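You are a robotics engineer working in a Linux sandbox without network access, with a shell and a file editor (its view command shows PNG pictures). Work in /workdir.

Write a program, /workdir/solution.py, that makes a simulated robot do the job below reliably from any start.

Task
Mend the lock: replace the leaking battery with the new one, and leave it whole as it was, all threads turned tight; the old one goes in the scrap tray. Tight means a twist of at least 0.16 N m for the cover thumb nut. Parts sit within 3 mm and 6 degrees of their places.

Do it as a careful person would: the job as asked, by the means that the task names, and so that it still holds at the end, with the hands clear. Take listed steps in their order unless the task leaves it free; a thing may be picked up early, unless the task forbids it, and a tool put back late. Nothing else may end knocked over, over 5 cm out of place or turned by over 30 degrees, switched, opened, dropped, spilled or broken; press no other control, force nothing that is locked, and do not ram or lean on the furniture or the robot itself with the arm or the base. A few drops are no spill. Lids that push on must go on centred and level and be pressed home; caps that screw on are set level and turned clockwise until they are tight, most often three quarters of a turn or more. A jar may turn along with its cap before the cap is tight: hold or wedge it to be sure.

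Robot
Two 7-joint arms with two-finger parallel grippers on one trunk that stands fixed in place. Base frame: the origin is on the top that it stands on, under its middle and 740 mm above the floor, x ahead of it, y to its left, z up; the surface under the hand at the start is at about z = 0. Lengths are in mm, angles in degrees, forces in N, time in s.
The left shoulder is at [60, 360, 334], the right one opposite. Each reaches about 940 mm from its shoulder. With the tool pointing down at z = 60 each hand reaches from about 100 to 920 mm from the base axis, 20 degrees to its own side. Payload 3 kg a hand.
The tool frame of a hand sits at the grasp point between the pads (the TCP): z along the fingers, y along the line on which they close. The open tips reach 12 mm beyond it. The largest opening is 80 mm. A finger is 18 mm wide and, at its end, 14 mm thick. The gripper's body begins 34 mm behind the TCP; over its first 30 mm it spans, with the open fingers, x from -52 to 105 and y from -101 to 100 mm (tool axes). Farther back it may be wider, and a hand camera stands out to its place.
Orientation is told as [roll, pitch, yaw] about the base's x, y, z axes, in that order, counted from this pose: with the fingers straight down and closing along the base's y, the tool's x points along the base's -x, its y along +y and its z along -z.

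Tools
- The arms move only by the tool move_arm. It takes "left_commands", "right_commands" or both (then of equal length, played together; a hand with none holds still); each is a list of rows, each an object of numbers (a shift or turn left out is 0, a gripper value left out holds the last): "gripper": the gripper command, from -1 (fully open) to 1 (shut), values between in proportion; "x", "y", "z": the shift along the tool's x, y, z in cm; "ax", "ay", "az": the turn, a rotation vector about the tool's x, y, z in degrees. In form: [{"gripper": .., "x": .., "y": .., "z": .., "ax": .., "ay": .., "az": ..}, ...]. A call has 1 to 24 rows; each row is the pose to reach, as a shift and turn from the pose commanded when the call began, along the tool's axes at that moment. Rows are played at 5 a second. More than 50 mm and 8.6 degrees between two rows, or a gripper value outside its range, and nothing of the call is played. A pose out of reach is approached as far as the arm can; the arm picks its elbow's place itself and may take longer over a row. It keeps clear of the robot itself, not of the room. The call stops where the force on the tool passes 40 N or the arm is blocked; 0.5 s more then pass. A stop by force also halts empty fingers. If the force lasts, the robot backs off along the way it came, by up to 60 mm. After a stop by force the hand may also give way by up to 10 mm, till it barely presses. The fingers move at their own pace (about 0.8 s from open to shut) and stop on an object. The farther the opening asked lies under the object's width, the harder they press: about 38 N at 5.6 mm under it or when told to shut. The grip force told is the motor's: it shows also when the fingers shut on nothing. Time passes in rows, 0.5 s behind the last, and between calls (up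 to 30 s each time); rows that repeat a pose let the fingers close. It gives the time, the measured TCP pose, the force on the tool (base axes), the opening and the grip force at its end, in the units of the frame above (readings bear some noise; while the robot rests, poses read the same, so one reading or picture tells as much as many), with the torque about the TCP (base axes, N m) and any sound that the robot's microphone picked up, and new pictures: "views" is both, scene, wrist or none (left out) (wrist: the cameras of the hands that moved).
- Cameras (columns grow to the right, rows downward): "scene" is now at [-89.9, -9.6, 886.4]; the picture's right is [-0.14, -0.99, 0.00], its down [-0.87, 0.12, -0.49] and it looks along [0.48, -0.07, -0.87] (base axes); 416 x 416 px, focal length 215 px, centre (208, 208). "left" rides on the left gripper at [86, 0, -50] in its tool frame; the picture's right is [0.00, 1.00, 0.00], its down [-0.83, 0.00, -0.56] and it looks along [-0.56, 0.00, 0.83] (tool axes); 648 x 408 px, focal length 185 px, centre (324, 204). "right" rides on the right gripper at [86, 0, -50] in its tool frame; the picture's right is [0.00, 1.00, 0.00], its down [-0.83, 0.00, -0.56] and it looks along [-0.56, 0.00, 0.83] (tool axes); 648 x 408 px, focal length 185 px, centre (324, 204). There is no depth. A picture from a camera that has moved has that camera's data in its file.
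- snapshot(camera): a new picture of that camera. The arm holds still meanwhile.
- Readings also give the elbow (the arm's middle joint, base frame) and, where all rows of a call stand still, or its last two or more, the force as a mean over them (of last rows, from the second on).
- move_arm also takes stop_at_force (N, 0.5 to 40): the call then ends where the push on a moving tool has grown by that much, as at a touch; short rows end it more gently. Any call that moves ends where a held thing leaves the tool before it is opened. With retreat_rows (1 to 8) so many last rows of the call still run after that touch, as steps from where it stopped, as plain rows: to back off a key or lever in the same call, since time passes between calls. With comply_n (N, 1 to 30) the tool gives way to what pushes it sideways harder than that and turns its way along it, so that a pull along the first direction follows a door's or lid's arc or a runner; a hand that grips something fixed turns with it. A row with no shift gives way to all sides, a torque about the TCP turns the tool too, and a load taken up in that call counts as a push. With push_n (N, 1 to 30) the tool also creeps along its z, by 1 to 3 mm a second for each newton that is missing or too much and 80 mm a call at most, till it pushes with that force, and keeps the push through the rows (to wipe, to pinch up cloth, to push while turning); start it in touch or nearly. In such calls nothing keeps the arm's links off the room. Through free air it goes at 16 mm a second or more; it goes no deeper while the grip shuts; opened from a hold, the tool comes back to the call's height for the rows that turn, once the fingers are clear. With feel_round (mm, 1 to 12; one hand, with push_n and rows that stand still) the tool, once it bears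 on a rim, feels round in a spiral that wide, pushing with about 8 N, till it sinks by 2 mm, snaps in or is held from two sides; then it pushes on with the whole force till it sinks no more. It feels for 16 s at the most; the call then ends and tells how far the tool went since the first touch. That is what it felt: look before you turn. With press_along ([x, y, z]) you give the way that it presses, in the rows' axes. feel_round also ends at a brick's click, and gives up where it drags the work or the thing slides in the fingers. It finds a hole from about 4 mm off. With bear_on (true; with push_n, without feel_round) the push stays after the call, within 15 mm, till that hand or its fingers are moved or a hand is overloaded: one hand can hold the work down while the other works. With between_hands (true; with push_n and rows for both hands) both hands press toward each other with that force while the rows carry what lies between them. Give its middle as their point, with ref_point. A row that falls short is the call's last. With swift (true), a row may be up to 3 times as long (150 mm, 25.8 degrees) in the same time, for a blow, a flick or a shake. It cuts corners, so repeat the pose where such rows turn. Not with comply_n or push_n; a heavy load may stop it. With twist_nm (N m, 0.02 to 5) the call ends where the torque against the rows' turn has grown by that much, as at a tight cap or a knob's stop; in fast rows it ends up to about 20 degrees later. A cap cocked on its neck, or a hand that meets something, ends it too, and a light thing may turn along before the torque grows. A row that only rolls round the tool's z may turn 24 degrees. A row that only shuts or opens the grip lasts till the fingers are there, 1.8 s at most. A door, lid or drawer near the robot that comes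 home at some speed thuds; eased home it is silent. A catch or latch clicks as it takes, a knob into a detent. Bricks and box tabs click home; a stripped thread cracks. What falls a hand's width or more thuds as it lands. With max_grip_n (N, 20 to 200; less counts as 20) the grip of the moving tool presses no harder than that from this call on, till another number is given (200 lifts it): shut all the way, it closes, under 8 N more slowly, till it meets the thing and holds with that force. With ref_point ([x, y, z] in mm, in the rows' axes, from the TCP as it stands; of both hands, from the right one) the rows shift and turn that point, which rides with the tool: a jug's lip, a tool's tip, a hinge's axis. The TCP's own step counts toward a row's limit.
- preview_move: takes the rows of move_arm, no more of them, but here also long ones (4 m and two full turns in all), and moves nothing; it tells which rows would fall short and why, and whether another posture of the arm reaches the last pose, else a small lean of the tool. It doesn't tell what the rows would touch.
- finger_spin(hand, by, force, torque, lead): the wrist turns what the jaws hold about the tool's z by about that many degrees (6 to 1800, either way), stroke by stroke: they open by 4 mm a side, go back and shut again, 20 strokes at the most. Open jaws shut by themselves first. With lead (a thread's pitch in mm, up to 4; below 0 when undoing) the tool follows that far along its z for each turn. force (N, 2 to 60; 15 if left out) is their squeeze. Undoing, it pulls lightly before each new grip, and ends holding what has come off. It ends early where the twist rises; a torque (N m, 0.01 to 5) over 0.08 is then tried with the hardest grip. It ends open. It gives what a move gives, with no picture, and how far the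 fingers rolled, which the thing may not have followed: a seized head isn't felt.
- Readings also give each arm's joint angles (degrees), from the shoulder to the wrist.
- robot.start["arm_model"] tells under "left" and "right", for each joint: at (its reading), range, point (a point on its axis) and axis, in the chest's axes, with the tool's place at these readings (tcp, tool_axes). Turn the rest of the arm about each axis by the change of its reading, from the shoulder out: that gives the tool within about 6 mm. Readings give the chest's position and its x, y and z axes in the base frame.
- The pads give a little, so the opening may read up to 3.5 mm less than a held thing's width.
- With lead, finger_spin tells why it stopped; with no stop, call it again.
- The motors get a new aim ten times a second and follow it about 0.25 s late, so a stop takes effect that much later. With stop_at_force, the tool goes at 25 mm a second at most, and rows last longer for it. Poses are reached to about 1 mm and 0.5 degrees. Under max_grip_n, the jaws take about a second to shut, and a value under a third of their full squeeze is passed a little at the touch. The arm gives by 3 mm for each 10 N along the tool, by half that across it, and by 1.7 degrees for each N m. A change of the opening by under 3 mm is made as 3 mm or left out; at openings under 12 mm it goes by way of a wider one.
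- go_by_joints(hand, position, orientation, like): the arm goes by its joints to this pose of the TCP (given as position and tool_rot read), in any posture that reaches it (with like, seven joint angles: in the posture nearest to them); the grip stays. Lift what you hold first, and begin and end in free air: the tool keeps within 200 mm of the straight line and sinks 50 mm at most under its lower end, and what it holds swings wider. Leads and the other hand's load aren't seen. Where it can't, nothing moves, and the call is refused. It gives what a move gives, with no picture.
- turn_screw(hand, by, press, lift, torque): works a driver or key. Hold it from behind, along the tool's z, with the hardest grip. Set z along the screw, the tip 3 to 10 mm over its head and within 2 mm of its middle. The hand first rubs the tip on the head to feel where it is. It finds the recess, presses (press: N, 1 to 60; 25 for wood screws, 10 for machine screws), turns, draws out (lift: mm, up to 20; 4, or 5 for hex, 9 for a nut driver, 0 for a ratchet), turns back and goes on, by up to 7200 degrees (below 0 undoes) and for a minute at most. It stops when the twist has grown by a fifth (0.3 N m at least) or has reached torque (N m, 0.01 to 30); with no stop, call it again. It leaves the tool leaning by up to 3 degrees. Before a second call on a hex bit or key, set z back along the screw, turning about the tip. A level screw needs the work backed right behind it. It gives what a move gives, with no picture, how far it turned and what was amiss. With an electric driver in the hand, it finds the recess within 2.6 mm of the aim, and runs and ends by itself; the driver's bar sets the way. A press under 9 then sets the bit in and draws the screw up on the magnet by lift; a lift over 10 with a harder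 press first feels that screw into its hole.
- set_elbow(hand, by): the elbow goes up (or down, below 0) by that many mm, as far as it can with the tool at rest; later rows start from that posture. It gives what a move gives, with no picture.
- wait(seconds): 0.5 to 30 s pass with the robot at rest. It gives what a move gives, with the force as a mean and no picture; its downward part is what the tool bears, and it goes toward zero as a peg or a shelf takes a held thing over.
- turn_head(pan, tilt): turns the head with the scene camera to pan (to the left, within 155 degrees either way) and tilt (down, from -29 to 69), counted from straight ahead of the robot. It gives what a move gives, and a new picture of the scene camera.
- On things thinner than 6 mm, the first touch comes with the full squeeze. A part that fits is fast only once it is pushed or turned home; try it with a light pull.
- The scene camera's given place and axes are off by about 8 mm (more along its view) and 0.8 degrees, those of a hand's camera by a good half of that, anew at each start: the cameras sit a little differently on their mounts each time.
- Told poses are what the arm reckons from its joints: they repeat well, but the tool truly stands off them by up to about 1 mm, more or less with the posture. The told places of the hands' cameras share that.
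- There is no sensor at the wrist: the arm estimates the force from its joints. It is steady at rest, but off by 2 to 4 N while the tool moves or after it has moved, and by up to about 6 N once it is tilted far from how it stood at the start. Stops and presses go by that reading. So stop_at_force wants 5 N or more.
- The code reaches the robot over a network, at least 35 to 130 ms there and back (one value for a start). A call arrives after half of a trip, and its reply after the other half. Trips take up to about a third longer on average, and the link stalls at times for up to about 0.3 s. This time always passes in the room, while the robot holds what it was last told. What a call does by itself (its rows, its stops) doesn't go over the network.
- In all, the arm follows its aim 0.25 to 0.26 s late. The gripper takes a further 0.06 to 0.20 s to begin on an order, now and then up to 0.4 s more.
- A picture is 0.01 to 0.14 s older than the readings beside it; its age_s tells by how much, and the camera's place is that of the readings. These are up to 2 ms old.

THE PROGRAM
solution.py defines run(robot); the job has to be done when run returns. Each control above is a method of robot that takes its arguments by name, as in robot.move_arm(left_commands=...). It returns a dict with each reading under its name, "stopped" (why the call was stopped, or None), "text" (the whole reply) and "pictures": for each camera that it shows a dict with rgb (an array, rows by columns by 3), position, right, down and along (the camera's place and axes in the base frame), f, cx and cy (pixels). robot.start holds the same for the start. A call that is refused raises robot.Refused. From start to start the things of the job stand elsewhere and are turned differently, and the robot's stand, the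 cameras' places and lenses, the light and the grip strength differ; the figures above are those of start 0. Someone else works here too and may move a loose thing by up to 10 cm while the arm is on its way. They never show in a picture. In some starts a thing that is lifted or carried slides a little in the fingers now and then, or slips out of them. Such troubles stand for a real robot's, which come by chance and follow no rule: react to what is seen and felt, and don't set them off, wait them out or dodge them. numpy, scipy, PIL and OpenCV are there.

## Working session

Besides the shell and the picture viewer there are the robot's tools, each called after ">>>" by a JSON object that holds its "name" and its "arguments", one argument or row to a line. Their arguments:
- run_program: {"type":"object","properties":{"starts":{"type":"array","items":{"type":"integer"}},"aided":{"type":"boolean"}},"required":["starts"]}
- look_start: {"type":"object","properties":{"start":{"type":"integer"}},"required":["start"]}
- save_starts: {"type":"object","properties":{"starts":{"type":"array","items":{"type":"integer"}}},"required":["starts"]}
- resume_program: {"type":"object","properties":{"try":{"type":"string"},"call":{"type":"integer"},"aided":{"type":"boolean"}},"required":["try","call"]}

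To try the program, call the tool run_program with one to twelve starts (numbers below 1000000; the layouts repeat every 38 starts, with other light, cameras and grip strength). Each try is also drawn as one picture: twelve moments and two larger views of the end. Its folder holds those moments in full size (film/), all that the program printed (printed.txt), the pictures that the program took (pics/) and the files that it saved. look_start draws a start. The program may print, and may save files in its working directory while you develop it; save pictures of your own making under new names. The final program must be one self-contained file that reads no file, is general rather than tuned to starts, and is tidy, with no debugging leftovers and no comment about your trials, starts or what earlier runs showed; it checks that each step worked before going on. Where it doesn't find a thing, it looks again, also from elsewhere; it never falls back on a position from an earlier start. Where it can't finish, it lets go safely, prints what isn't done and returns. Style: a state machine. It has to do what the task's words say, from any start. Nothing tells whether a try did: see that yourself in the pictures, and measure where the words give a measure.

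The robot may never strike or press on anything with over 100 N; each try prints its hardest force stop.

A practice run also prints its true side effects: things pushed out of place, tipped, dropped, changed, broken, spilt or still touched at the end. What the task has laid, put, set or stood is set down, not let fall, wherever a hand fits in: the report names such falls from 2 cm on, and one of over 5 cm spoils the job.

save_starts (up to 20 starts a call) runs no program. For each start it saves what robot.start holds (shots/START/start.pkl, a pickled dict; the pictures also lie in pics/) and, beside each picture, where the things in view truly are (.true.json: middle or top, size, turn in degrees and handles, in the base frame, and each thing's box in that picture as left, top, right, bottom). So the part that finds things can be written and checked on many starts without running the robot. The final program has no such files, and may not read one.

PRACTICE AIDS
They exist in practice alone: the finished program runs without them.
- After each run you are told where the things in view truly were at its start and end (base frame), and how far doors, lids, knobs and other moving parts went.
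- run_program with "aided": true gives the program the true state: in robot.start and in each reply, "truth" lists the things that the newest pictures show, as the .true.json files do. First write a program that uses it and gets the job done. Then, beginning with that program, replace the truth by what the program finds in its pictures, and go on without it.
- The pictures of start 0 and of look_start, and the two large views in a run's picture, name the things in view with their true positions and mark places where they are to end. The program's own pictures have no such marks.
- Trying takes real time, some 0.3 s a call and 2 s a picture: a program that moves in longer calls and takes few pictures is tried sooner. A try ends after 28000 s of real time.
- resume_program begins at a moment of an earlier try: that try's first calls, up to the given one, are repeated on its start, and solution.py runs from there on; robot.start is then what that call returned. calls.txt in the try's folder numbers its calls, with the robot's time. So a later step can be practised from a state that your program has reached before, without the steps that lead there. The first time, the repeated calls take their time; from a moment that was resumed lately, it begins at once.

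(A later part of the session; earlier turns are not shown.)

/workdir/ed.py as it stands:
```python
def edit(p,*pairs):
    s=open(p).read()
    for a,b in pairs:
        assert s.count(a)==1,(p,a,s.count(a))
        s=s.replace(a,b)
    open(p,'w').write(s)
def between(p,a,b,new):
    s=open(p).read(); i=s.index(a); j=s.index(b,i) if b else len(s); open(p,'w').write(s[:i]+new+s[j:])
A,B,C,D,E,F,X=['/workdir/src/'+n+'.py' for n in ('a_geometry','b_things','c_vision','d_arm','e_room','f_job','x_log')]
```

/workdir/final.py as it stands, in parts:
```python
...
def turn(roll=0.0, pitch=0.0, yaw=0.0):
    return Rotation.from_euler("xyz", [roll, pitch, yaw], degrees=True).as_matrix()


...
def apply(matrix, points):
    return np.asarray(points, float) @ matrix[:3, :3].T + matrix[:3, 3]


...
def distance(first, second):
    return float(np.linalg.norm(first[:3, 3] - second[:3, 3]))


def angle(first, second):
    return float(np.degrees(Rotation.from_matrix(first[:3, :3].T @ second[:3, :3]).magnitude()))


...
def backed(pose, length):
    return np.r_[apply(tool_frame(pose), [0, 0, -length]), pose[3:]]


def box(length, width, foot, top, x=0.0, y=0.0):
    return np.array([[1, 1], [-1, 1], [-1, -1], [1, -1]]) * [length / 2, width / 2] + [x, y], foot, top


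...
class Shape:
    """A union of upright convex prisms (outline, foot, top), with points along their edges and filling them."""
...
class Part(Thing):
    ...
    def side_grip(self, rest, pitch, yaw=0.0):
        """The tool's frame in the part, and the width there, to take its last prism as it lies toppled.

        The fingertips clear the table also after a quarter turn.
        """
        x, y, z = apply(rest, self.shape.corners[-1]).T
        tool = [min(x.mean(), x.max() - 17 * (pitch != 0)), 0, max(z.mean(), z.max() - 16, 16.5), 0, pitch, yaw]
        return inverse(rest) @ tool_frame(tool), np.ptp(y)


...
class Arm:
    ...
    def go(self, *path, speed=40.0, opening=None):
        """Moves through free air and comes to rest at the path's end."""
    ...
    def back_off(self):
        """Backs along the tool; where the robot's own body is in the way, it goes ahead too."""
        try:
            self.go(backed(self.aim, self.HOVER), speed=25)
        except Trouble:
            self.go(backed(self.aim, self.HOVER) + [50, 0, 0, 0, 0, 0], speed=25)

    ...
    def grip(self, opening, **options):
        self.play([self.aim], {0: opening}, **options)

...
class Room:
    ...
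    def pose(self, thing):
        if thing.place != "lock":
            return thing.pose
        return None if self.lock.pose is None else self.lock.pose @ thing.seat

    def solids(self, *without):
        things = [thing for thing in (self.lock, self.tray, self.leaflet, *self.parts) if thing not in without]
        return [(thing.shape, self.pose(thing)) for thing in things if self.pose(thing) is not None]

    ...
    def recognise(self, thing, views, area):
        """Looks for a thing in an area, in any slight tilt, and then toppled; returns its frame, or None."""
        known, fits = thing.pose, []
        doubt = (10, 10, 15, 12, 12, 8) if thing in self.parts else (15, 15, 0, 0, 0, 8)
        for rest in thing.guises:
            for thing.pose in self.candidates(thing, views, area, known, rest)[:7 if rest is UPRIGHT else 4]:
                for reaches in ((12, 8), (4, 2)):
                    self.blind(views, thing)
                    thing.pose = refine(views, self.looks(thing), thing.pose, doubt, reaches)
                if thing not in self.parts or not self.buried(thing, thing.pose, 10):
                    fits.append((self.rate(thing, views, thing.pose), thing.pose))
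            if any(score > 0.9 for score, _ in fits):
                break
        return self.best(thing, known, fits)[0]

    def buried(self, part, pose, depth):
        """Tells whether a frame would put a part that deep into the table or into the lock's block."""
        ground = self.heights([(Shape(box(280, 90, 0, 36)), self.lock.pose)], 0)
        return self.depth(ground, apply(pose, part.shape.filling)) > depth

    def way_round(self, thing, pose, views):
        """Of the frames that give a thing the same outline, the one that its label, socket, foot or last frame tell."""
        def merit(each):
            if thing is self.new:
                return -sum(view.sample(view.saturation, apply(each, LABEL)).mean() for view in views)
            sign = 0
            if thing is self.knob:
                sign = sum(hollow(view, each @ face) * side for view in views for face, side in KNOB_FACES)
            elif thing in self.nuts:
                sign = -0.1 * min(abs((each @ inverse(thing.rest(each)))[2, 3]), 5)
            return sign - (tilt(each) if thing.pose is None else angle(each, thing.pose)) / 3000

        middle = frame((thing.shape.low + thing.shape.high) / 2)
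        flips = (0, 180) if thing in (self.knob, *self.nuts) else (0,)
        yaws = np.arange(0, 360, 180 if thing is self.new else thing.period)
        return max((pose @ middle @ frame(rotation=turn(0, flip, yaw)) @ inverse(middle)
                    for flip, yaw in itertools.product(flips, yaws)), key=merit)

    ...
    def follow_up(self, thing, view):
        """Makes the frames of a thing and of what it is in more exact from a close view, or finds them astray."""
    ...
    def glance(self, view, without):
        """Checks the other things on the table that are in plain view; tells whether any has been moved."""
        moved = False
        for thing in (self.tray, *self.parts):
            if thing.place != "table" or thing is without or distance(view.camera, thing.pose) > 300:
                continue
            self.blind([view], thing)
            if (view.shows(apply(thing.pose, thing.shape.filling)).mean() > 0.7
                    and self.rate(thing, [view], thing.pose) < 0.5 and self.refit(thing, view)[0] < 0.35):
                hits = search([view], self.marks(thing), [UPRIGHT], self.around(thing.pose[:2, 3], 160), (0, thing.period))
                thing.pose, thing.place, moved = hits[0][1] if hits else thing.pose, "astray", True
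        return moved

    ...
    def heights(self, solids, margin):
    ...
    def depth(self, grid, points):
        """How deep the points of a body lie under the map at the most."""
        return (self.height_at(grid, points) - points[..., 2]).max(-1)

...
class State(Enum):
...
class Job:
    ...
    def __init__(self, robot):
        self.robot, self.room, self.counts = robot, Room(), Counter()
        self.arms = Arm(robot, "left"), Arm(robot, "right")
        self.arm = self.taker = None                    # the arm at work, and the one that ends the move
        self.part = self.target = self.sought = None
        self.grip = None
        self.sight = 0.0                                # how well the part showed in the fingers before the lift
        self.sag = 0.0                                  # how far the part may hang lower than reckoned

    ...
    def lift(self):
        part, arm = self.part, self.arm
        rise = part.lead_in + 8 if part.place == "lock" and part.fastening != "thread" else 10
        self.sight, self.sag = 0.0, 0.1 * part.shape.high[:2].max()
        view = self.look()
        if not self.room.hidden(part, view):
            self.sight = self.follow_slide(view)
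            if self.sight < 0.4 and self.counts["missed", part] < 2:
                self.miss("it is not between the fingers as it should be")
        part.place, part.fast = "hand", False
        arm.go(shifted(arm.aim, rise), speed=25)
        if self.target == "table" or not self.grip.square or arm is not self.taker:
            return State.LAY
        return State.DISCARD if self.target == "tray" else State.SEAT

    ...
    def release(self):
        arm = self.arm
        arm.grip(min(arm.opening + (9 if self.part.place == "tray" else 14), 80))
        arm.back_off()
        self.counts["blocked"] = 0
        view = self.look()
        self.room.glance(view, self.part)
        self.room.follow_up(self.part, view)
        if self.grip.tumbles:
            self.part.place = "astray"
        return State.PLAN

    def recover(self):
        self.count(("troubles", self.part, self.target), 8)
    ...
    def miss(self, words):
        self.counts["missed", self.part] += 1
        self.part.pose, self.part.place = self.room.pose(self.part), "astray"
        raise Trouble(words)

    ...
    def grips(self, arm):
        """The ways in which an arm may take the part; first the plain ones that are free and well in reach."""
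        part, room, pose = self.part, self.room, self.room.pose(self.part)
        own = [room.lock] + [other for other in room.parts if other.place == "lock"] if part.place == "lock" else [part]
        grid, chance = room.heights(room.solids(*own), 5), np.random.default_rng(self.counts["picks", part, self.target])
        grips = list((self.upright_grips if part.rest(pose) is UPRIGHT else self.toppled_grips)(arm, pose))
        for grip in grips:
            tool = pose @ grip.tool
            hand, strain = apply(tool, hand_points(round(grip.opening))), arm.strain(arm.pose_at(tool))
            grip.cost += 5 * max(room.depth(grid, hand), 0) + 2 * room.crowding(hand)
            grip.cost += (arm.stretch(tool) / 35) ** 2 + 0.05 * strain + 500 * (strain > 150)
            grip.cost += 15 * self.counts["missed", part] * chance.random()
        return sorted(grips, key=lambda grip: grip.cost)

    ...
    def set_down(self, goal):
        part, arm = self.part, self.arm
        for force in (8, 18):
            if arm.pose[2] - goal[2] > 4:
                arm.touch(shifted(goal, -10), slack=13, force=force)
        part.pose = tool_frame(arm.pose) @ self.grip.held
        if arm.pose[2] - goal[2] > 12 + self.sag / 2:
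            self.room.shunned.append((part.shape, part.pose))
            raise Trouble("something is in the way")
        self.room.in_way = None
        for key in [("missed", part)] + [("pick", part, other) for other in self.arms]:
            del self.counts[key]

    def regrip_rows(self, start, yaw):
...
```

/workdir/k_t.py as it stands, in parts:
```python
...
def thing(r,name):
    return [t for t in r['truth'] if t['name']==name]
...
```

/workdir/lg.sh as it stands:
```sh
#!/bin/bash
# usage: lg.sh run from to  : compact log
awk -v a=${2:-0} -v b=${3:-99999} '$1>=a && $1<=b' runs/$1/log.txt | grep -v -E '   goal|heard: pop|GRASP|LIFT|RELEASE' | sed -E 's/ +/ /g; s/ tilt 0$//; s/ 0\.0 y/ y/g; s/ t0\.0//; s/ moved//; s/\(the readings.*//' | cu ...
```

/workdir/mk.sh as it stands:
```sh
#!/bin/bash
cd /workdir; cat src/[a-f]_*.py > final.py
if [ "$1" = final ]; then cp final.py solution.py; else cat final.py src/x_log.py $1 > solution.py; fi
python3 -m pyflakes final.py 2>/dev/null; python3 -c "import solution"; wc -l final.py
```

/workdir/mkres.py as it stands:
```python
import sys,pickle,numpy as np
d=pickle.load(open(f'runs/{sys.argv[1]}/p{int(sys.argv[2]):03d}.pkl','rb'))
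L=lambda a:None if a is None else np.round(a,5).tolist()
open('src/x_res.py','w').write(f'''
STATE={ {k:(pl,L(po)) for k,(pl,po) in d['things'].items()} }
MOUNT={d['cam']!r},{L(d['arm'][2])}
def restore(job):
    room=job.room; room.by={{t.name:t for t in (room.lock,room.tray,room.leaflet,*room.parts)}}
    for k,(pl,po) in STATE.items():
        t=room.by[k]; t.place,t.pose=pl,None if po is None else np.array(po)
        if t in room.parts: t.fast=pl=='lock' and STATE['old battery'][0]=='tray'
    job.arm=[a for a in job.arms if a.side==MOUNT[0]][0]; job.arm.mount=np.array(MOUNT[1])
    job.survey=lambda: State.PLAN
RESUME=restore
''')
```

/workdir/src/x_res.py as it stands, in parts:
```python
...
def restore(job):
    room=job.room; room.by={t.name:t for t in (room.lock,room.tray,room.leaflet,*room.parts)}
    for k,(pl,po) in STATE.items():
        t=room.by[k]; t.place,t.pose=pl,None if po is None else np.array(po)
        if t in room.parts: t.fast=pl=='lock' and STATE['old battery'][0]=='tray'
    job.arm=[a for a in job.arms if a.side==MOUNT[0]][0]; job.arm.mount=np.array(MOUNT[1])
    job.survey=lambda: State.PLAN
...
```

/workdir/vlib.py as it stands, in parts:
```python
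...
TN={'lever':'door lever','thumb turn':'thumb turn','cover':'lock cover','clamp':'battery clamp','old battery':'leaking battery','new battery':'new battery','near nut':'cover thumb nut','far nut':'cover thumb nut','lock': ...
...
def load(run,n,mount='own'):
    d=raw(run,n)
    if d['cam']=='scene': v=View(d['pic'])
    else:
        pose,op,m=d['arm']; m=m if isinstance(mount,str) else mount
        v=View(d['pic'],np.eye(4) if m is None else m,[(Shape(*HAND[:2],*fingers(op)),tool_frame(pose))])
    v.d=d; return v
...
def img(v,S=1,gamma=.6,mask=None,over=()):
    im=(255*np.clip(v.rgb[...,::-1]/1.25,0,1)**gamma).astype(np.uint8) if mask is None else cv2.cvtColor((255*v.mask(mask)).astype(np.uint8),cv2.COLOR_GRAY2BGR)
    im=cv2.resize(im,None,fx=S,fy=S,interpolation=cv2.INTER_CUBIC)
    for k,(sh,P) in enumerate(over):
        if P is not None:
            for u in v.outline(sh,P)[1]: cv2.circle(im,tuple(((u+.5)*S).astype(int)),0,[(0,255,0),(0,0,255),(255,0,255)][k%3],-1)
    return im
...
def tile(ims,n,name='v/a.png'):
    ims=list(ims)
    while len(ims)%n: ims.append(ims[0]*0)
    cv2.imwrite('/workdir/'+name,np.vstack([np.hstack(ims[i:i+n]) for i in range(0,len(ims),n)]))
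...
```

```bash
cd /workdir && W=170 ./lg.sh 026_start24 0 520 | head -70; cat q7.out
```

```text
 0.0 #0 FIND lever l
 203.5 #11 recog p3 3 lever (228.0 8.9 10.3 y156.0 t88.2) 0.83 31.8s
 203.5 #11 FIND lever l
 244.1 #23 recog p6 3 lever (228.8 8.0 10.8 y-138.4 t89.4) 0.69 36.6s
 244.1 #23 settle lever loose t90 ERR -52.3 29.4 11.9 y-89.7 tilt 90
 244.1 #23 REACH lever l
 244.1 #24 grip c4 [247, 4, 16, 0, -32, -194] rest t5
 281.5 #28 refit p7 lever 0.63 (0.0 0.1 -2.2 y0.0 t1.5) ERR -52.2 27.2 11.9 y-88.1 tilt 90
 285.8 #31 touch z36.5
 285.8 #31 TROUBLE the fingers did not get it
 285.8 #31 RECOVER lever l
 297.0 #37 FIND lock l
 309.4 #49 recog p10 3 lock (137.7 -56.5 y-98.9) 0.84 9.2s
 309.4 #49 settle lock table t0 ERR -0.3 -1.3 y0.1
 309.4 #49 FIND lever l
 328.9 #61 recog p13 3 lever (228.7 7.8 10.8 y-98.6 t90.1) 0.73 48.0s
 328.9 #61 settle lever loose t90 ERR -52.5 30.0 11.9 y-90.7 tilt 90
 328.9 #61 REACH lever l
 328.9 #62 grip c8 [247, 4, 16, 0, -32, -194] rest t5
 366.4 #66 refit p14 lever 0.66 (0.0 -0.2 -2.3 y0.0 t1.6) ERR -52.7 27.8 11.9 y-89.1 tilt 90
 370.7 #69 touch z36.4
 370.7 #69 TROUBLE the fingers did not get it
 370.7 #69 RECOVER lever l
 382.3 #75 FIND lock l
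 397.6 #90 recog p17 3 lock (137.8 -56.7 y-98.9) 0.84 6.3s
 397.6 #90 settle lock table t0 ERR -0.1 -1.2 y0.1
 397.6 #90 FIND lever l
 414.2 #102 recog p20 3 lever (228.4 8.0 10.9 y-117.3 t89.8) 0.74 44.1s
 414.2 #102 settle lever loose t90 ERR -52.5 29.8 11.9 y-90.5 tilt 90
 414.2 #102 REACH lever l
 414.2 #103 grip c7 [247, 4, 16, 0, -32, -194] rest t5
 451.6 #107 refit p21 lever 0.63 (0.0 0.5 -2.4 y0.0 t1.7) ERR -52.1 27.4 11.9 y-88.8 tilt 90
 455.8 #110 touch z36.6
 455.8 #110 TROUBLE the fingers did not get it
 455.8 #110 RECOVER lever l
 467.3 #116 FIND lock l
 479.7 #128 recog p24 3 lock (137.9 -56.6 y-98.9) 0.84 8.3s
 479.7 #128 settle lock table t0 ERR -0.3 -1.1 y0.1
 479.7 #128 FIND lever l
 498.3 #140 recog p27 3 lever (228.4 7.9 10.5 y-137.0 t89.4) 0.69 46.2s
 498.3 #140 settle lever loose t90 ERR -52.5 29.9 11.9 y-90.5 tilt 90
 498.3 #140 REACH lever l
 498.3 #141 grip c47 [247, 4, 16, 0, -32, -194] rest t5
021_start13 33 p33 thumb turn 0.13 0.96 d261 off 1; p36 thumb turn 0.31 1.00 d191 off 1; p37 lever 0.19 0.74 d220 off 1; p37 thumb turn 0.38 0.94 d219 off 1; p41 lever 0.26 0.90 d259 off 1; p44 lever 0.10 0.61 d101 off 1; p45 lever 0.35 0.51 d149 off 1; p45 thumb turn 0.50 0.90 d224 off 1; p47 scrap tray 0.24 0.36 d298 off 1; p60 lever 0.35 0.38 d164 off 1; p66 lever 0.25 0.52 d147 off 1; p66 thumb turn 0.43 0.82 d223 off 1; p67 lever 0.15 0.51 d81 off 1; p70 lever 0.25 0.90 d258 off 1; p74 thumb turn 0.31 0.99 d217 off 1
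021_start14 56 p33 scrap tray 0.32 0.71 d282 off 1; p33 lever 0.36 0.32 ALARM d199 off 0; p41 scrap tray 0.22 0.25 ALARM d275 off 1; p41 lever 0.43 0.60 d213 off 0; p42 thumb turn 0.44 0.78 d254 off 1; p43 thumb turn 0.34 0.75 d212 off 1; p44 lever 0.24 0.72 d191 off 0; p45 lever 0.36 0.73 d209 off 0; p78 lever 0.32 0.57 d199 off 0
021_start19 28 p45 lever 0.42 0.70 d205 off 1; p45 cover 0.01 0.32 ALARM d133 off 12; p49 scrap tray 0.50 0.56 d262 off 2; p54 lever 0.32 0.64 d196 off 1; p58 lever 0.46 0.74 d206 off 1; p58 cover 0.02 0.02 ALARM d134 off 67; p70 near nut 0.40 1.00 d147 off 1
021_start22 0 
021_start30 38 p20 scrap tray 0.41 0.81 d245 off 1; p28 lever 0.47 0.58 d156 off 1; p32 lever 0.23 0.71 d248 off 1; p39 thumb turn 0.45 0.82 d246 off 0; p39 near nut 0.24 0.98 d176 off 0; p40 lever 0.01 0.08 ALARM d209 off 52; p43 far nut 0.34 0.98 d185 off 1; p43 cover 0.32 0.99 d93 off 0; p44 lever 0.03 0.11 ALARM d195 off 71; p56 lever 0.03 0.07 ALARM d195 off 71; p57 far nut 0.14 0.95 d173 off 1; p60 lever 0.00 0.00 ALARM d209 off 71; p60 near nut 0.02 0.04 ALARM d201 off 0; p64 lever 0.00 0.04 ALARM d201 off 71; p71 lever 0.01 0.02 ALARM d202 off 71; p78 thumb turn 0.44 0.84 d261 off 0; p85 lever 0.00 0.04 ALARM d202 off 71; p99 lever 0.00 0.04 ALARM d202 off 71; p106 lever 0.00 0.04 ALARM d202 off 71; p113 lever 0.01 0.02 ALARM d202 off 71; p120 lever 0.01 0.05 ALARM d201 off 71
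021_start7 32 p25 new battery 0.30 0.95 d199 off 0; p32 thumb turn 0.44 0.74 d100 off 0; p33 lever 0.38 0.82 d285 off 0; p46 cover 0.50 0.99 d275 off 1
021_start9 53 p32 lever 0.31 0.73 d129 off 1; p36 lever 0.19 0.73 d136 off 1; p39 scrap tray 0.00 0.52 d273 off 1; p40 scrap tray 0.22 0.54 d289 off 1; p40 thumb turn 0.40 0.93 d193 off 1; p57 thumb turn 0.37 0.95 d192 off 1; p62 far nut 0.46 0.92 d86 off 1; p65 lever 0.41 0.77 d129 off 1; p77 lever 0.36 0.82 d187 off 1; p85 lever 0.42 0.75 d188 off 1; p87 lever 0.23 0.91 d103 off 1; p89 lever 0.43 0.69 d131 off 1; p96 lever 0.27 0.57 d127 off 1; p100 lever 0.30 0.70 d131 off 1; p107 lever 0.44 0.67 d134 off 1; p115 lever 0.45 0.69 d123 off 1; p122 lever 0.31 0.55 d120 off 1; p136 lever 0.44 0.55 d124 off 1
019_start0 31 p22 thumb turn 0.28 0.97 d223 off 1; p23 thumb turn 0.42 0.82 d248 off 1; p26 scrap tray 0.16 0.73 d262 off 0; p26 thumb turn 0.07 0.86 d179 off 1; p27 thumb turn 0.25 0.78 d207 off 1; p33 clamp 0.29 0.79 d207 off 0; p46 clamp 0.34 0.83 d214 off 0; p47 clamp 0.30 0.79 d173 off 0; p48 clamp 0.32 0.91 d219 off 0; p49 clamp 0.24 1.00 d255 off 0; p54 thumb turn 0.33 0.78 d207 off 1; p63 thumb turn 0.41 0.69 d103 off 1
019_start12 41 p25 thumb turn 0.22 0.76 d175 off 1; p29 thumb turn 0.49 0.54 d177 off 1; p31 cover 0.41 0.68 d255 off 0; p44 scrap tray 0.28 0.92 d165 off 1; p44 clamp 0.31 0.70 d172 off 1; p45 clamp 0.47 0.83 d210 off 1; p48 thumb turn 0.41 0.82 d184 off 1; p50 cover 0.43 0.61 d254 off 0
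019_start14 13 p35 lever 0.38 0.48 d233 off 1; p41 cover 0.40 0.67 d240 off 0; p42 near nut 0.33 1.00 d295 off 1; p42 cover 0.39 0.76 d257 off 0
019_start15 55 p19 lever 0.45 0.67 d298 off 1; p56 lever 0.35 0.44 d217 off 1; p58 lever 0.41 0.48 d123 off 1; p58 far nut 0.18 1.00 d171 off 1; p58 near nut 0.22 0.88 d106 off 0; p61 lever 0.36 0.56 d266 off 1; p62 thumb turn 0.33 0.42 d170 off 1; p78 thumb turn 0.39 0.74 d190 off 1; p78 far nut 0.34 0.78 d102 off 1
019_start24 100 p45 scrap tray 0.49 0.74 d275 off 1; p47 thumb turn 0.49 0.84 d214 off 1; p48 thumb turn 0.29 0.71 d129 off 1; p60 thumb turn 0.45 0.69 d193 off 1; p72 cover 0.02 0.04 ALARM d236 off 75
019_start31 26 p15 lever 0.49 0.69 d225 off 1; p26 thumb turn 0.10 0.71 d155 off 0; p27 scrap tray 0.45 0.61 d281 off 1; p55 thumb turn 0.28 0.62 d132 off 0; p62 lever 0.43 0.73 d221 off 1; p63 thumb turn 0.11 0.61 d101 off 0; p66 lever 0.42 0.66 d223 off 1
019_start36 21 p27 lever 0.44 0.57 d196 off 0; p34 near nut 0.40 1.00 d208 off 1; p48 near nut 0.19 1.00 d273 off 1; p49 near nut 0.48 1.00 d295 off 1
019_start7 26 p23 scrap tray 0.33 0.64 d288 off 0; p55 thumb turn 0.47 0.75 d187 off 1; p59 thumb turn 0.44 0.67 d123 off 1
```

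View /workdir/runs/026_start24/film.png

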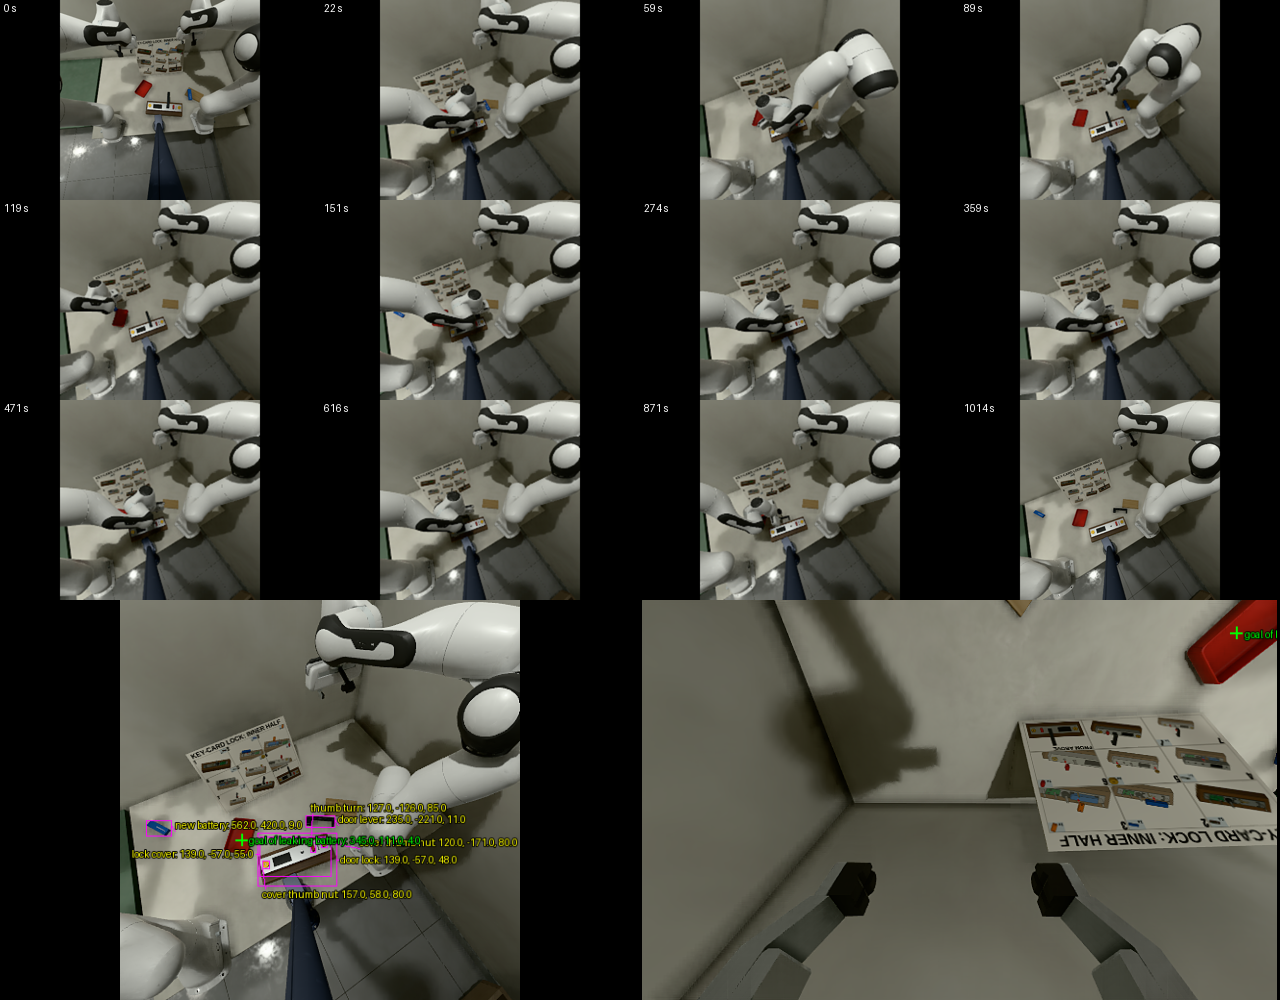

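```bash
cd /workdir && W=170 ./lg.sh 026_start24 520 1100 | grep -v -E "lock|FIND|settle" | head -40; cat > e1.py <<'E'
from ed import *
edit(B,('x.max() - 17 * (pitch != 0)','x.max() - 12 * (pitch != 0)'),('The fingertips clear the table also after a quarter turn.','After a quarter turn the fingertips still about clear the table.'))
edit(E,('if any(score > 0.9 for score, _ in fits):','if any(score > (0.9 if len(thing.shape.prisms) == 1 else 0.65) for score, _ in fits):'),('[0] < 0.35)','[0] < 0.3)'))
E
python3 e1.py; python3 mkres.py 026_start24 7; cat > src/x_stop.py <<'E'

def RESUME(job):
    restore(job); room=job.room; nm=room.next_move
    room.next_move=lambda: (None,'table') if room.by[STOP].place=='table' else nm()
E
echo "STOP='lever'" >> src/x_stop.py; ./mk.sh "src/x_res.py src/x_stop.py"; grep -n "snapshot" runs/026_start24/calls.txt | sed -n 30,40p
```

```text
 535.7 #145 refit p28 lever 0.65 (0.0 0.2 -2.7 y0.0 t1.7) ERR -52.3 27.2 11.9 y-88.8 tilt 90
 539.9 #148 touch z36.3
 539.9 #148 TROUBLE the fingers did not get it
 539.9 #148 RECOVER lever l
 585.6 #181 recog p34 3 lever (228.5 7.8 10.5 y-151.4 t88.9) 0.73 44.9s
 585.6 #181 REACH lever l
 585.6 #182 grip c53 [247, 4, 16, 0, -32, -194] rest t5
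 623.0 #186 refit p35 lever 0.63 (0.0 0.3 -2.9 y0.0 t1.9) ERR -52.2 27.2 11.9 y-88.7 tilt 90
 627.2 #189 touch z36.3
 627.2 #189 TROUBLE the fingers did not get it
 627.2 #189 RECOVER lever l
 668.9 #221 recog p41 3 lever (228.1 7.9 10.9 y-124.0 t89.6) 0.7 40.7s
 668.9 #221 REACH lever l
 668.9 #222 grip c45 [246, 4, 16, 0, -32, -193] rest t5
 706.3 #226 refit p42 lever 0.65 (0.0 0.2 -2.2 y0.0 t1.5) ERR -52.3 27.3 11.9 y-88.9 tilt 90
 710.6 #229 touch z36.1
 710.6 #229 TROUBLE the fingers did not get it
 710.6 #229 RECOVER lever l
 753.4 #259 recog p48 3 lever (228.0 7.9 11.0 y-123.7 t89.6) 0.72 29.9s
 753.4 #259 REACH lever l
 753.4 #260 grip c61 [246, 4, 16, 0, -32, -194] rest t5
 790.8 #264 refit p49 lever 0.64 (0.0 0.0 -2.1 y0.0 t1.6) ERR -52.6 28.4 11.9 y-88.9 tilt 90
 795.0 #267 touch z36.2
 795.0 #267 TROUBLE the fingers did not get it
 795.0 #267 RECOVER lever l
 837.6 #297 recog p55 3 lever (228.1 7.9 10.9 y-119.0 t89.8) 0.69 34.6s
 837.6 #297 REACH lever l
 837.6 #298 grip c39 [246, 4, 16, 0, -32, -193] rest t5
 875.0 #302 refit p56 lever 0.67 (0.0 0.4 -2.5 y0.0 t1.8) ERR -52.3 28.0 11.9 y-88.7 tilt 90
 879.2 #305 touch z36.2
 879.2 #305 TROUBLE the fingers did not get it
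 879.2 #305 RECOVER lever l
 920.8 #337 recog p62 3 lever (228.0 7.8 10.8 y-127.7 t89.6) 0.65 42.3s
 920.8 #337 REACH lever l
 920.8 #338 grip c109 [244, 4, 16, 0, 0, -193] rest t90
 958.2 #342 refit p63 scrap tray 0.88 (1.6 0.3 y-0.2) ERR 2.6 0.9 y0.4
 958.2 #342 refit p63 lever 0.79 (0.0 -0.1 -0.6 y0.0 t0.4) ERR -52.6 29.8 11.9 y-90.0 tilt 90
 963.3 #346 held p64 0.54 d 0.0 -0.6 a-0.0 op 22.9 ERR -54.1 35.7 11.9 y-52.4 tilt 90
 964.7 #347 LAY lever l
 969.9 #351 held p65 0.71 d 0.0 -0.8 a0.0 op 22.9 ERR -54.1 37.2 11.6 y-8.4 tilt 90
1620 final.py
153:153 244.2 s snapshot
158:158 281.6 s snapshot
171:171 301.3 s snapshot
175:175 305.6 s snapshot
179:179 309.4 s snapshot
183:183 320.8 s snapshot
187:187 324.7 s snapshot
191:191 329.0 s snapshot
196:196 366.5 s snapshot
211:211 388.4 s snapshot
215:215 392.7 s snapshot
```

```bash
cd /workdir && cat > e1.py <<'E'
from ed import *
edit(F,('''        grid, chance = room.heights(room.solids(*own), 5), np.random.default_rng(self.counts["picks", part, self.target])
''','''        grid = room.heights(room.solids(*own), 5)
'''),('''            grip.cost += 15 * self.counts["missed", part] * chance.random()
''','''            grip.cost += 20 * sum(distance(tool, other) < 8 and angle(tool, other) < 8 for other in self.failed) ** 2
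'''),('''        self.counts["missed", self.part] += 1
''','''        self.failed.append(self.room.pose(self.part) @ self.grip.tool)
'''),('self.counts["missed", part] < 2','len(self.failed) < 2'),
('''        self.room.in_way = None
        for key in [("missed", part)] + [("pick", part, other) for other in self.arms]:
            del self.counts[key]
''','''        self.room.in_way = None
        for other in self.arms:
            del self.counts["pick", part, other]
'''),('''        self.counts["blocked"] = 0
''','''        self.counts["blocked"], self.failed = 0, []
'''),('''        self.grip = None
''','''        self.grip, self.failed = None, []               # the grip, and the tool's frames at grips that missed
'''))
E
python3 e1.py; python3 mkres.py 026_start24 7;  ./mk.sh "src/x_res.py src/x_stop.py"
```

```text
1620 final.py
```

>>> {"name": "resume_program", "arguments": {
  "try": "026_start24",
  "call": 153,
  "aided": true
}}

```text
start 24: the program ran to its end; ended at 869 s after 342 calls; force stops 0; side effects: none; picture: runs/027_start24/film.png
truly, at the start (base frame, mm): door lock middle [139.0, -57.0, 48.0], turned -99.0 degrees; new battery middle [251.0, -297.0, 17.0], turned -5.0 degrees; lock cover middle [139.0, -57.0, 55.0], turned -99.0 degrees; cover thumb nut middle [157.0, 58.0, 80.0], turned -99.0 degrees; cover thumb nut middle [120.0, -171.0, 80.0], turned -99.0 degrees; thumb turn middle [127.0, -126.0, 85.0], turned -99.0 degrees; door lever middle [185.0, -91.0, 95.0], turned -99.0 degrees; lock scrap top [345.0, 111.0, 4.0], turned 145.0 degrees; leaflet middle [592.0, -64.0, 133.0], turned -87.0 degrees; scrap tray middle [345.0, 111.0, 15.0], turned 145.0 degrees; parts board middle [251.0, -341.0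, 4.0], turned -126.0 degrees
truly, at the end (base frame, mm): door lock middle [139.0, -57.0, 48.0], turned -99.0 degrees; new battery middle [562.0, 420.0, 9.0], turned 36.0 degrees; lock cover middle [139.0, -57.0, 55.0], turned -99.0 degrees; cover thumb nut middle [157.0, 58.0, 80.0], turned -99.0 degrees; cover thumb nut middle [120.0, -171.0, 80.0], turned -99.0 degrees; thumb turn middle [127.0, -126.0, 85.0], turned -99.0 degrees; door lever middle [367.0, -22.0, 11.0], turned 20.0 degrees; lock scrap top [345.0, 111.0, 4.0], turned 145.0 degrees
GRASP (lever): the fingers did not get it
GRASP (lever): the fingers did not get it
REACH (lever): the lever is not where it should be
GRASP (lever): the fingers did not get it
REACH (lever): the lever is not where it should be
GRASP (lever): the fingers did not get it
GRASP (lever): the fingers did not get it
GRASP (lever): the fingers did not get it
GRASP (lever): the fingers did not get it
The job is not done. The old battery is not in the scrap tray, the new one is not in the lock. Not fitted or not fast: lever.
t 869.4 calls 342 pics 67
```

```bash
cd /workdir; W=170 ./lg.sh 027_start24 0 1100 | head -60
```

```text
 0.0 #0 REACH lever l
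 0.0 #1 grip c4 [244, 4, 16, 0, -32, -194] rest t5
 251.7 #5 refit p1 lever 0.64 (0.0 0.1 -2.1 y0.0 t1.5) ERR -52.2 27.3 11.9 y0.0 tilt 90
 256.9 #9 held p2 0.68 d 0.0 -1.0 a-0.0 op 22.9 ERR -28.3 101.2 12.1 y-84.4 tilt 92
 258.2 #10 LAY lever l
 266.6 #15 held p3 0.61 d -0.0 -1.3 a0.0 op 22.9 ERR 0.2 -0.6 -1.1 y-0.5 tilt 7
 271.4 #17 touch z15.1
 274.1 #20 refit p4 lever 0.42 (0.4 -1.6 y-0.9) ERR -52.5 45.5 1.0 y-93.1 tilt 90
 274.1 #20 FIND lever l
 286.1 #32 recog p7 3 lever (142.8 23.3 32.2 y170.6 t0.5) 0.84 10.6s
 304.4 #35 FIND lever l
 316.5 #47 recog p10 3 lever (141.8 24.2 31.2 y171.0 t0.8) 0.77 9.0s
 316.5 #47 settle lever loose t1 ERR -195.8 172.1 32.2 y151.0 tilt 90
 316.5 #47 REACH lever l
 316.5 #48 grip c220 [142, 24, 57, -1, 1, -119] rest t0
 329.3 #51 refit p11 lever 1.00 (-0.2 -0.0 y0.1) ERR -195.6 172.0 32.2 y151.1 tilt 90
 333.0 #54 touch z85.6
 333.0 #54 TROUBLE the fingers did not get it
 333.0 #54 RECOVER lever l
 336.6 #57 FIND lock l
 348.8 #69 recog p14 3 lock (137.8 -56.7 y-98.9) 0.87 7.1s
 348.8 #69 settle lock table t0 ERR -0.1 -1.2 y0.1
 348.8 #69 FIND lever l
 366.0 #81 recog p17 3 lever (144.9 23.8 33.2 y170.0 t3.0) 0.66 11.3s
 366.0 #81 settle lever loose t3 ERR -193.0 170.7 34.2 y150.0 tilt 90
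 366.0 #81 REACH lever l
 366.0 #82 grip c226 [144, 23, 59, 2, 2, -100] rest t0
 381.1 #85 refit p18 lever 0.44 (0.8 -1.0 -0.0 y0.9) ERR -193.2 171.9 34.2 y150.9 tilt 90
 384.8 #88 touch z85.9
 384.8 #88 TROUBLE the fingers did not get it
 384.8 #88 RECOVER lever l
 389.3 #91 FIND lock l
 401.0 #103 recog p21 3 lock (137.9 -56.8 y-98.9) 0.88 5.9s
 401.0 #103 settle lock table t0 ERR -0.1 -1.1 y0.1
 401.0 #103 FIND lever l
 419.0 #117 recog p24 3 lever (141.3 23.9 31.7 y171.4 t1.9) 0.51 24.4s
 419.0 #117 settle lever loose t2 ERR -196.3 172.0 32.7 y151.4 tilt 90
 449.2 #120 REACH lever l
 449.2 #121 grip c238 [142, 24, 59, -2, 16, -99] rest t0
 455.7 #126 refit p25 scrap tray 0.86 (0.4 1.9 y0.1) ERR 1.5 2.5 y0.8
 455.7 #126 refit p25 lever 0.32 (0.2 0.2 -0.0 y-0.5) ERR -196.7 171.9 32.7 y150.9 tilt 90
 455.7 #126 TROUBLE the lever is not where it should be
 455.7 #126 RECOVER lever l
 459.5 #129 FIND lock l
 471.2 #141 recog p28 3 lock (137.8 -56.7 y-98.9) 0.87 5.8s
 471.2 #141 settle lock table t0 ERR -0.1 -1.2 y0.1
 471.2 #141 FIND lever l
 487.0 #153 recog p31 3 lever (143.8 23.6 32.5 y170.4 t1.8) 0.65 25.5s
 487.0 #153 settle lever loose t2 ERR -194.1 170.9 33.5 y150.4 tilt 90
 487.0 #153 REACH lever l
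 487.0 #154 grip c236 [143, 23, 58, 1, 1, -120] rest t0
 516.9 #157 refit p32 lever 0.97 (0.3 -0.6 -0.0 y0.2) ERR -194.1 171.6 33.5 y150.6 tilt 90
 520.6 #160 touch z84.9
 520.6 #160 TROUBLE the fingers did not get it
 520.6 #160 RECOVER lever l
 524.2 #163 FIND lock l
 536.3 #175 recog p35 3 lock (137.7 -56.6 y-98.9) 0.88 7.8s
 536.3 #175 settle lock table t0 ERR -0.2 -1.3 y0.1
 536.3 #175 FIND lever l
 554.4 #187 recog p38 3 lever (142.4 23.9 31.3 y171.0 t0.4) 0.56 29.1s
```

```bash
cd /workdir && grep -v preview runs/027_start24/full.txt | sed -n 8,16p | cut -c1-260; cat > q1.py <<'E'
from vlib import *
ims=[]
for n in (1,2,3,4):
    v=load('027_start24',n); t=[t for t in v.d['truth'] if t['name']==TN['lever']]; print(t and {k:t[0][k] for k in ('centre','yaw','tilt','foot_top_z')}, v.d['arm'][0].round(1))
    ims.append(img(v,1))
tile(ims,2)
E
python3 q1.py
```

```text
10 258.2 move_arm {} 2 [[243.0, 5.9, 26.2], [-0.3, -32.1, 167.7], [0.5, -3.6, -0.4], 22.9, 38.7, [-19.2, 63.5, 63.5, 134.8, -48.3, 56.8, -107.0], [0.12, 0.08, -0.3]] 
13 263.5 move_arm {} 13 [[277.4, -20.8, 67.5], [0.0, 7.0, -137.2], [0.0, -1.4, 0.3], 22.9, 39.1, [-3.4, 31.9, 58.3, 142.0, -62.4, 38.7, -30.2], [0.1, 0.1, -0.06]] 
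14 266.6 move_arm {} 13 [[321.5, -48.1, 61.9], [0.3, 53.1, -72.2], [-1.0, -3.4, 1.9], 22.9, 39.2, [29.9, 54.0, 37.9, 93.0, -31.5, 100.2, 10.0], [-0.14, 0.01, -0.14]] 
15 266.6 snapshot {'camera': 'left'} 0 [None, None, None, None, None, None, None] taken
16 267.8 move_arm {} 1 [[321.7, -48.2, 61.8], [0.2, 53.1, -72.2], [-0.9, -2.7, 1.2], 22.9, 39.2, [29.9, 54.1, 37.9, 92.9, -31.4, 100.3, 10.0], [-0.11, 0.04, -0.09]] 
17 271.4 move_arm {'stop_at_force': 8} 15 [[322.3, -48.7, 15.1], [0.1, 53.1, -72.2], [1.9, -3.1, 3.4], 22.9, 38.6, [32.0, 59.3, 35.3, 90.3, -33.1, 97.3, 10.1], [-0.11, 0.18, 0.0]] stopped in row 15 (left hand): the force on the tool changed by as much as was a
18 272.5 move_arm {} 1 [[322.3, -48.6, 15.0], [0.1, 53.1, -72.3], [1.5, -3.1, 2.0], 36.9, 0.1, [32.0, 59.3, 35.3, 90.3, -33.1, 97.3, 10.1], [-0.1, 0.13, 0.0]] 
19 274.1 move_arm {} 5 [[339.1, -102.2, 57.0], [0.1, 53.1, -72.3], [-0.4, -3.1, 1.9], 36.9, 0.1, [38.1, 62.3, 34.8, 74.7, -31.4, 107.3, 7.1], [0.06, 0.05, -0.1]] 
20 274.1 snapshot {'camera': 'left'} 0 [None, None, None, None, None, None, None] taken
{'centre': [238.0, -48.0, 11.0], 'yaw': -104.0, 'tilt': 90, 'foot_top_z': [-1.0, 23.0]} [ 2.812e+02 -4.100e+00  7.620e+01 -1.000e-01 -3.200e+01 -1.937e+02]
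{'centre': [240.0, -47.0, 12.0], 'yaw': -18.0, 'tilt': 92, 'foot_top_z': [-1.0, 24.0]} [ 2.436e+02  5.500e+00  1.640e+01 -2.000e-01 -3.200e+01 -1.923e+02]
{'centre': [370.0, -28.0, 70.0], 'yaw': -72.0, 'tilt': 7, 'foot_top_z': [47.0, 92.0]} [ 3.215e+02 -4.810e+01  6.190e+01  3.000e-01  5.310e+01 -7.220e+01]
{'centre': [367.0, -22.0, 11.0], 'yaw': 20.0, 'tilt': 90, 'foot_top_z': [-1.0, 23.0]} [ 3.391e+02 -1.022e+02  5.700e+01  1.000e-01  5.310e+01 -7.230e+01]
```

View /workdir/v/a.png

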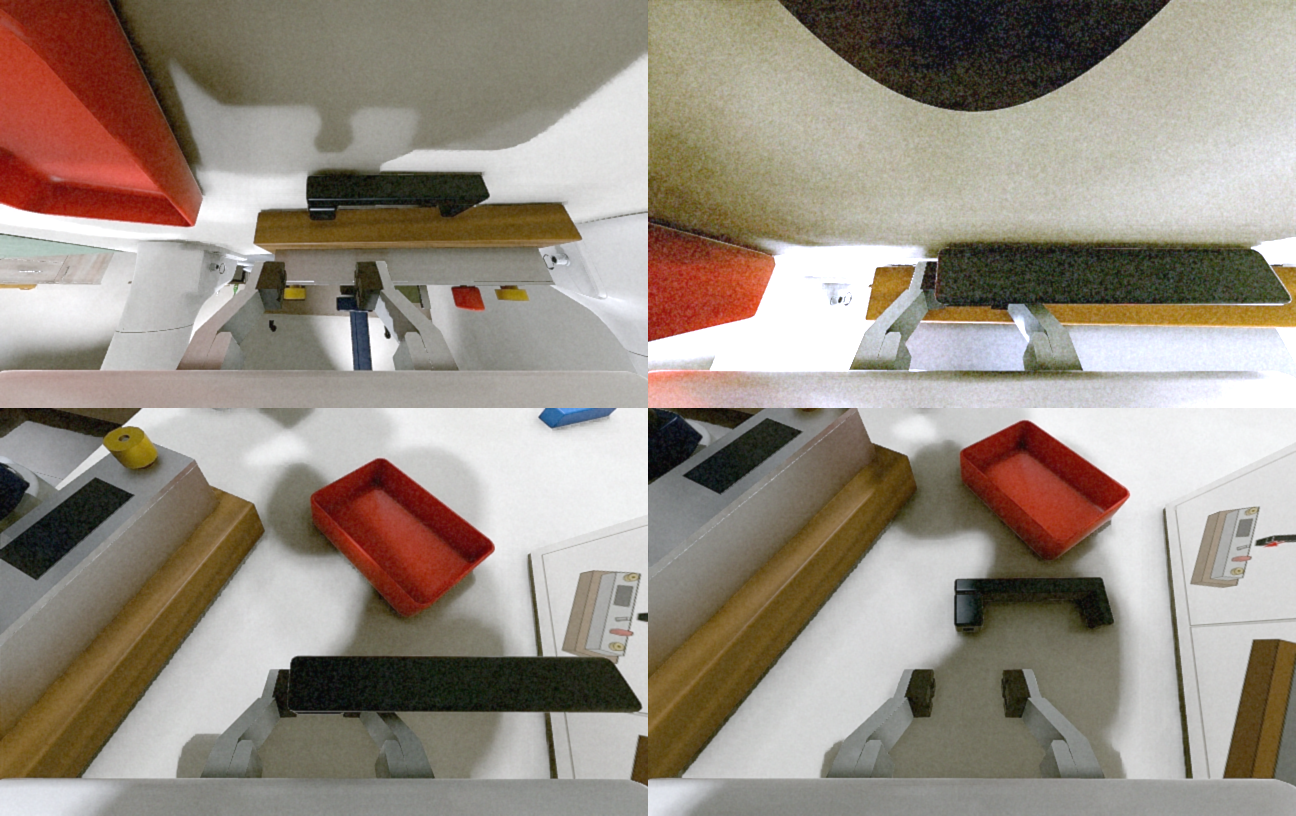

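```bash
cd /workdir && cat > e1.py <<'E'
from ed import *
between(E,'    def buried(self','    def way_round','''    def buried(self, part, pose, depth):
        """Tells whether a frame would put a part that deep into the table, the lock's block or the cover."""
        cores = [(Shape(box(280, 90, 0, 36)), self.lock.pose)]
        if part is not self.cover and self.cover.place in ("lock", "table"):
            cores.append((Shape(box(255, 44, 0, 36)), self.pose(self.cover)))
        return self.depth(self.heights(cores, 0), apply(pose, part.shape.filling)) > depth

''')
edit(F,('''        arm.back_off()
        self.counts["blocked"], self.failed = 0, []
''','''        if self.grip.tumbles:
            arm.go(np.r_[backed(arm.aim, 35)[:2], arm.aim[2] + 2, arm.aim[3:]], speed=6)
        arm.back_off()
        self.counts["blocked"], self.failed = 0, []
'''),('''        self.room.follow_up(self.part, view)
        if self.grip.tumbles:
            self.part.place = "astray"
''','''        if self.grip.tumbles:
            self.part.place = "astray"
        else:
            self.room.follow_up(self.part, view)
'''))
E
python3 e1.py; cat > src/x_stop.py <<'E'

def RESUME(job):
    restore(job); room=job.room; nm=room.next_move
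    room.next_move=lambda: (None,'table') if room.by[STOP].place=='table' or job.counts['lays',room.by[STOP]]>=LAYS and room.by[STOP].place=='loose' else nm()
    job.recover=lambda: State.DONE
STOP='lever'; LAYS=1
E
./mk.sh "src/x_res.py src/x_stop.py"
```

```text
1625 final.py
```

>>> {"name": "resume_program", "arguments": {
  "try": "026_start24",
  "call": 153,
  "aided": true
}}

```text
start 24: the program ran to its end; ended at 310 s after 38 calls; force stops 0; side effects: none; picture: runs/028_start24/film.png
truly, at the start (base frame, mm): door lock middle [139.0, -57.0, 48.0], turned -99.0 degrees; new battery middle [251.0, -297.0, 17.0], turned -5.0 degrees; lock cover middle [139.0, -57.0, 55.0], turned -99.0 degrees; cover thumb nut middle [157.0, 58.0, 80.0], turned -99.0 degrees; cover thumb nut middle [120.0, -171.0, 80.0], turned -99.0 degrees; thumb turn middle [127.0, -126.0, 85.0], turned -99.0 degrees; door lever middle [185.0, -91.0, 95.0], turned -99.0 degrees; lock scrap top [345.0, 111.0, 4.0], turned 145.0 degrees; leaflet middle [592.0, -64.0, 133.0], turned -87.0 degrees; scrap tray middle [345.0, 111.0, 15.0], turned 145.0 degrees; parts board middle [251.0, -341.0, 4.0], turned -126.0 degrees
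truly, at the end (base frame, mm): door lock middle [139.0, -57.0, 48.0], turned -99.0 degrees; new battery middle [562.0, 420.0, 9.0], turned 36.0 degrees; lock cover middle [139.0, -57.0, 55.0], turned -99.0 degrees; cover thumb nut middle [157.0, 58.0, 80.0], turned -99.0 degrees; cover thumb nut middle [120.0, -171.0, 80.0], turned -99.0 degrees; thumb turn middle [127.0, -126.0, 85.0], turned -99.0 degrees; door lever middle [373.0, -27.0, 21.0], turned -72.0 degrees; lock scrap top [345.0, 111.0, 4.0], turned 145.0 degrees
The lock is whole with its new battery, and the old one lies in the scrap tray.
t 309.8 calls 38 pics 7
```

```bash
cd /workdir; W=170 ./lg.sh 028_start24 0 1100 | head -40
```

```text
 0.0 #0 REACH lever l
 0.0 #1 grip c4 [244, 4, 16, 0, -32, -194] rest t5
 251.6 #5 refit p1 lever 0.67 (0.0 0.3 -2.8 y0.0 t1.6) ERR -52.0 26.6 11.9 y0.0 tilt 90
 256.8 #9 held p2 0.69 d 0.0 -1.5 a0.0 op 22.9 ERR -56.2 59.2 12.0 y-45.3 tilt 90
 258.2 #10 LAY lever l
 266.2 #15 held p3 0.63 d 0.0 -0.5 a-0.0 op 22.9 ERR 1.4 0.6 -1.8 y-0.3 tilt 5
 270.9 #17 touch z14.6
 275.2 #21 FIND lever l
 287.1 #33 recog p7 3 lever (322.3 -42.4 -0.7 y-72.0 t0.3) 0.79 11.6s
 287.1 #33 settle lever table t0 ERR -1.0 -1.3 y0.0
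```

```bash
cd /workdir && python3 mkres.py 021_start9 76; echo "
def RESUME(job):
    restore(job); rec=job.recover
    job.recover=lambda: rec() if job.counts['troubles',job.part,job.target]<2 else State.DONE" > src/x_stop.py; ./mk.sh "src/x_res.py src/x_stop.py"
```

```text
1625 final.py
```

>>> {"name": "resume_program", "arguments": {
  "try": "021_start9",
  "call": 535,
  "aided": true
}}

```text
start 9: the program ran to its end; ended at 1016 s after 99 calls; force stops 1, the hardest at 40 N; side effects: lock turn is still touched; picture: runs/029_start9/film.png
truly, at the start (base frame, mm): door lock middle [342.0, -101.0, 48.0], turned -67.0 degrees; new battery middle [258.0, -439.0, 17.0], turned -98.0 degrees; lock cover middle [342.0, -101.0, 55.0], turned -67.0 degrees; cover thumb nut middle [296.0, 6.0, 80.0], turned -67.0 degrees; cover thumb nut middle [388.0, -207.0, 80.0], turned -67.0 degrees; thumb turn middle [370.0, -165.0, 85.0], turned -67.0 degrees; door lever middle [400.0, -104.0, 95.0], turned -67.0 degrees; lock scrap top [263.0, 176.0, 4.0], turned -68.0 degrees; leaflet middle [617.0, -131.0, 133.0], turned -85.0 degrees; parts board middle [276.0, -393.0, 4.0], turned -70.0 degrees
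truly, at the end (base frame, mm): door lock middle [341.0, -99.0, 48.0], turned -67.0 degrees; lock cover middle [341.0, -100.0, 55.0], turned -67.0 degrees; cover thumb nut middle [387.0, -206.0, 80.0], turned -139.0 degrees; thumb turn middle [425.0, 449.0, 12.0], turned 77.0 degrees; door lever middle [554.0, 410.0, 21.0], turned -47.0 degrees; leaking battery middle [263.0, 175.0, 13.0], turned -68.0 degrees; lock scrap top [263.0, 176.0, 4.0], turned -68.0 degrees; scrap tray middle [263.0, 176.0, 15.0], turned -68.0 degrees
LIFT (thumb turn): it is not between the fingers as it should be
LAY (thumb turn): something is in the way
LAY (thumb turn): something is in the way
t 1015.5 calls 99 pics 19
```

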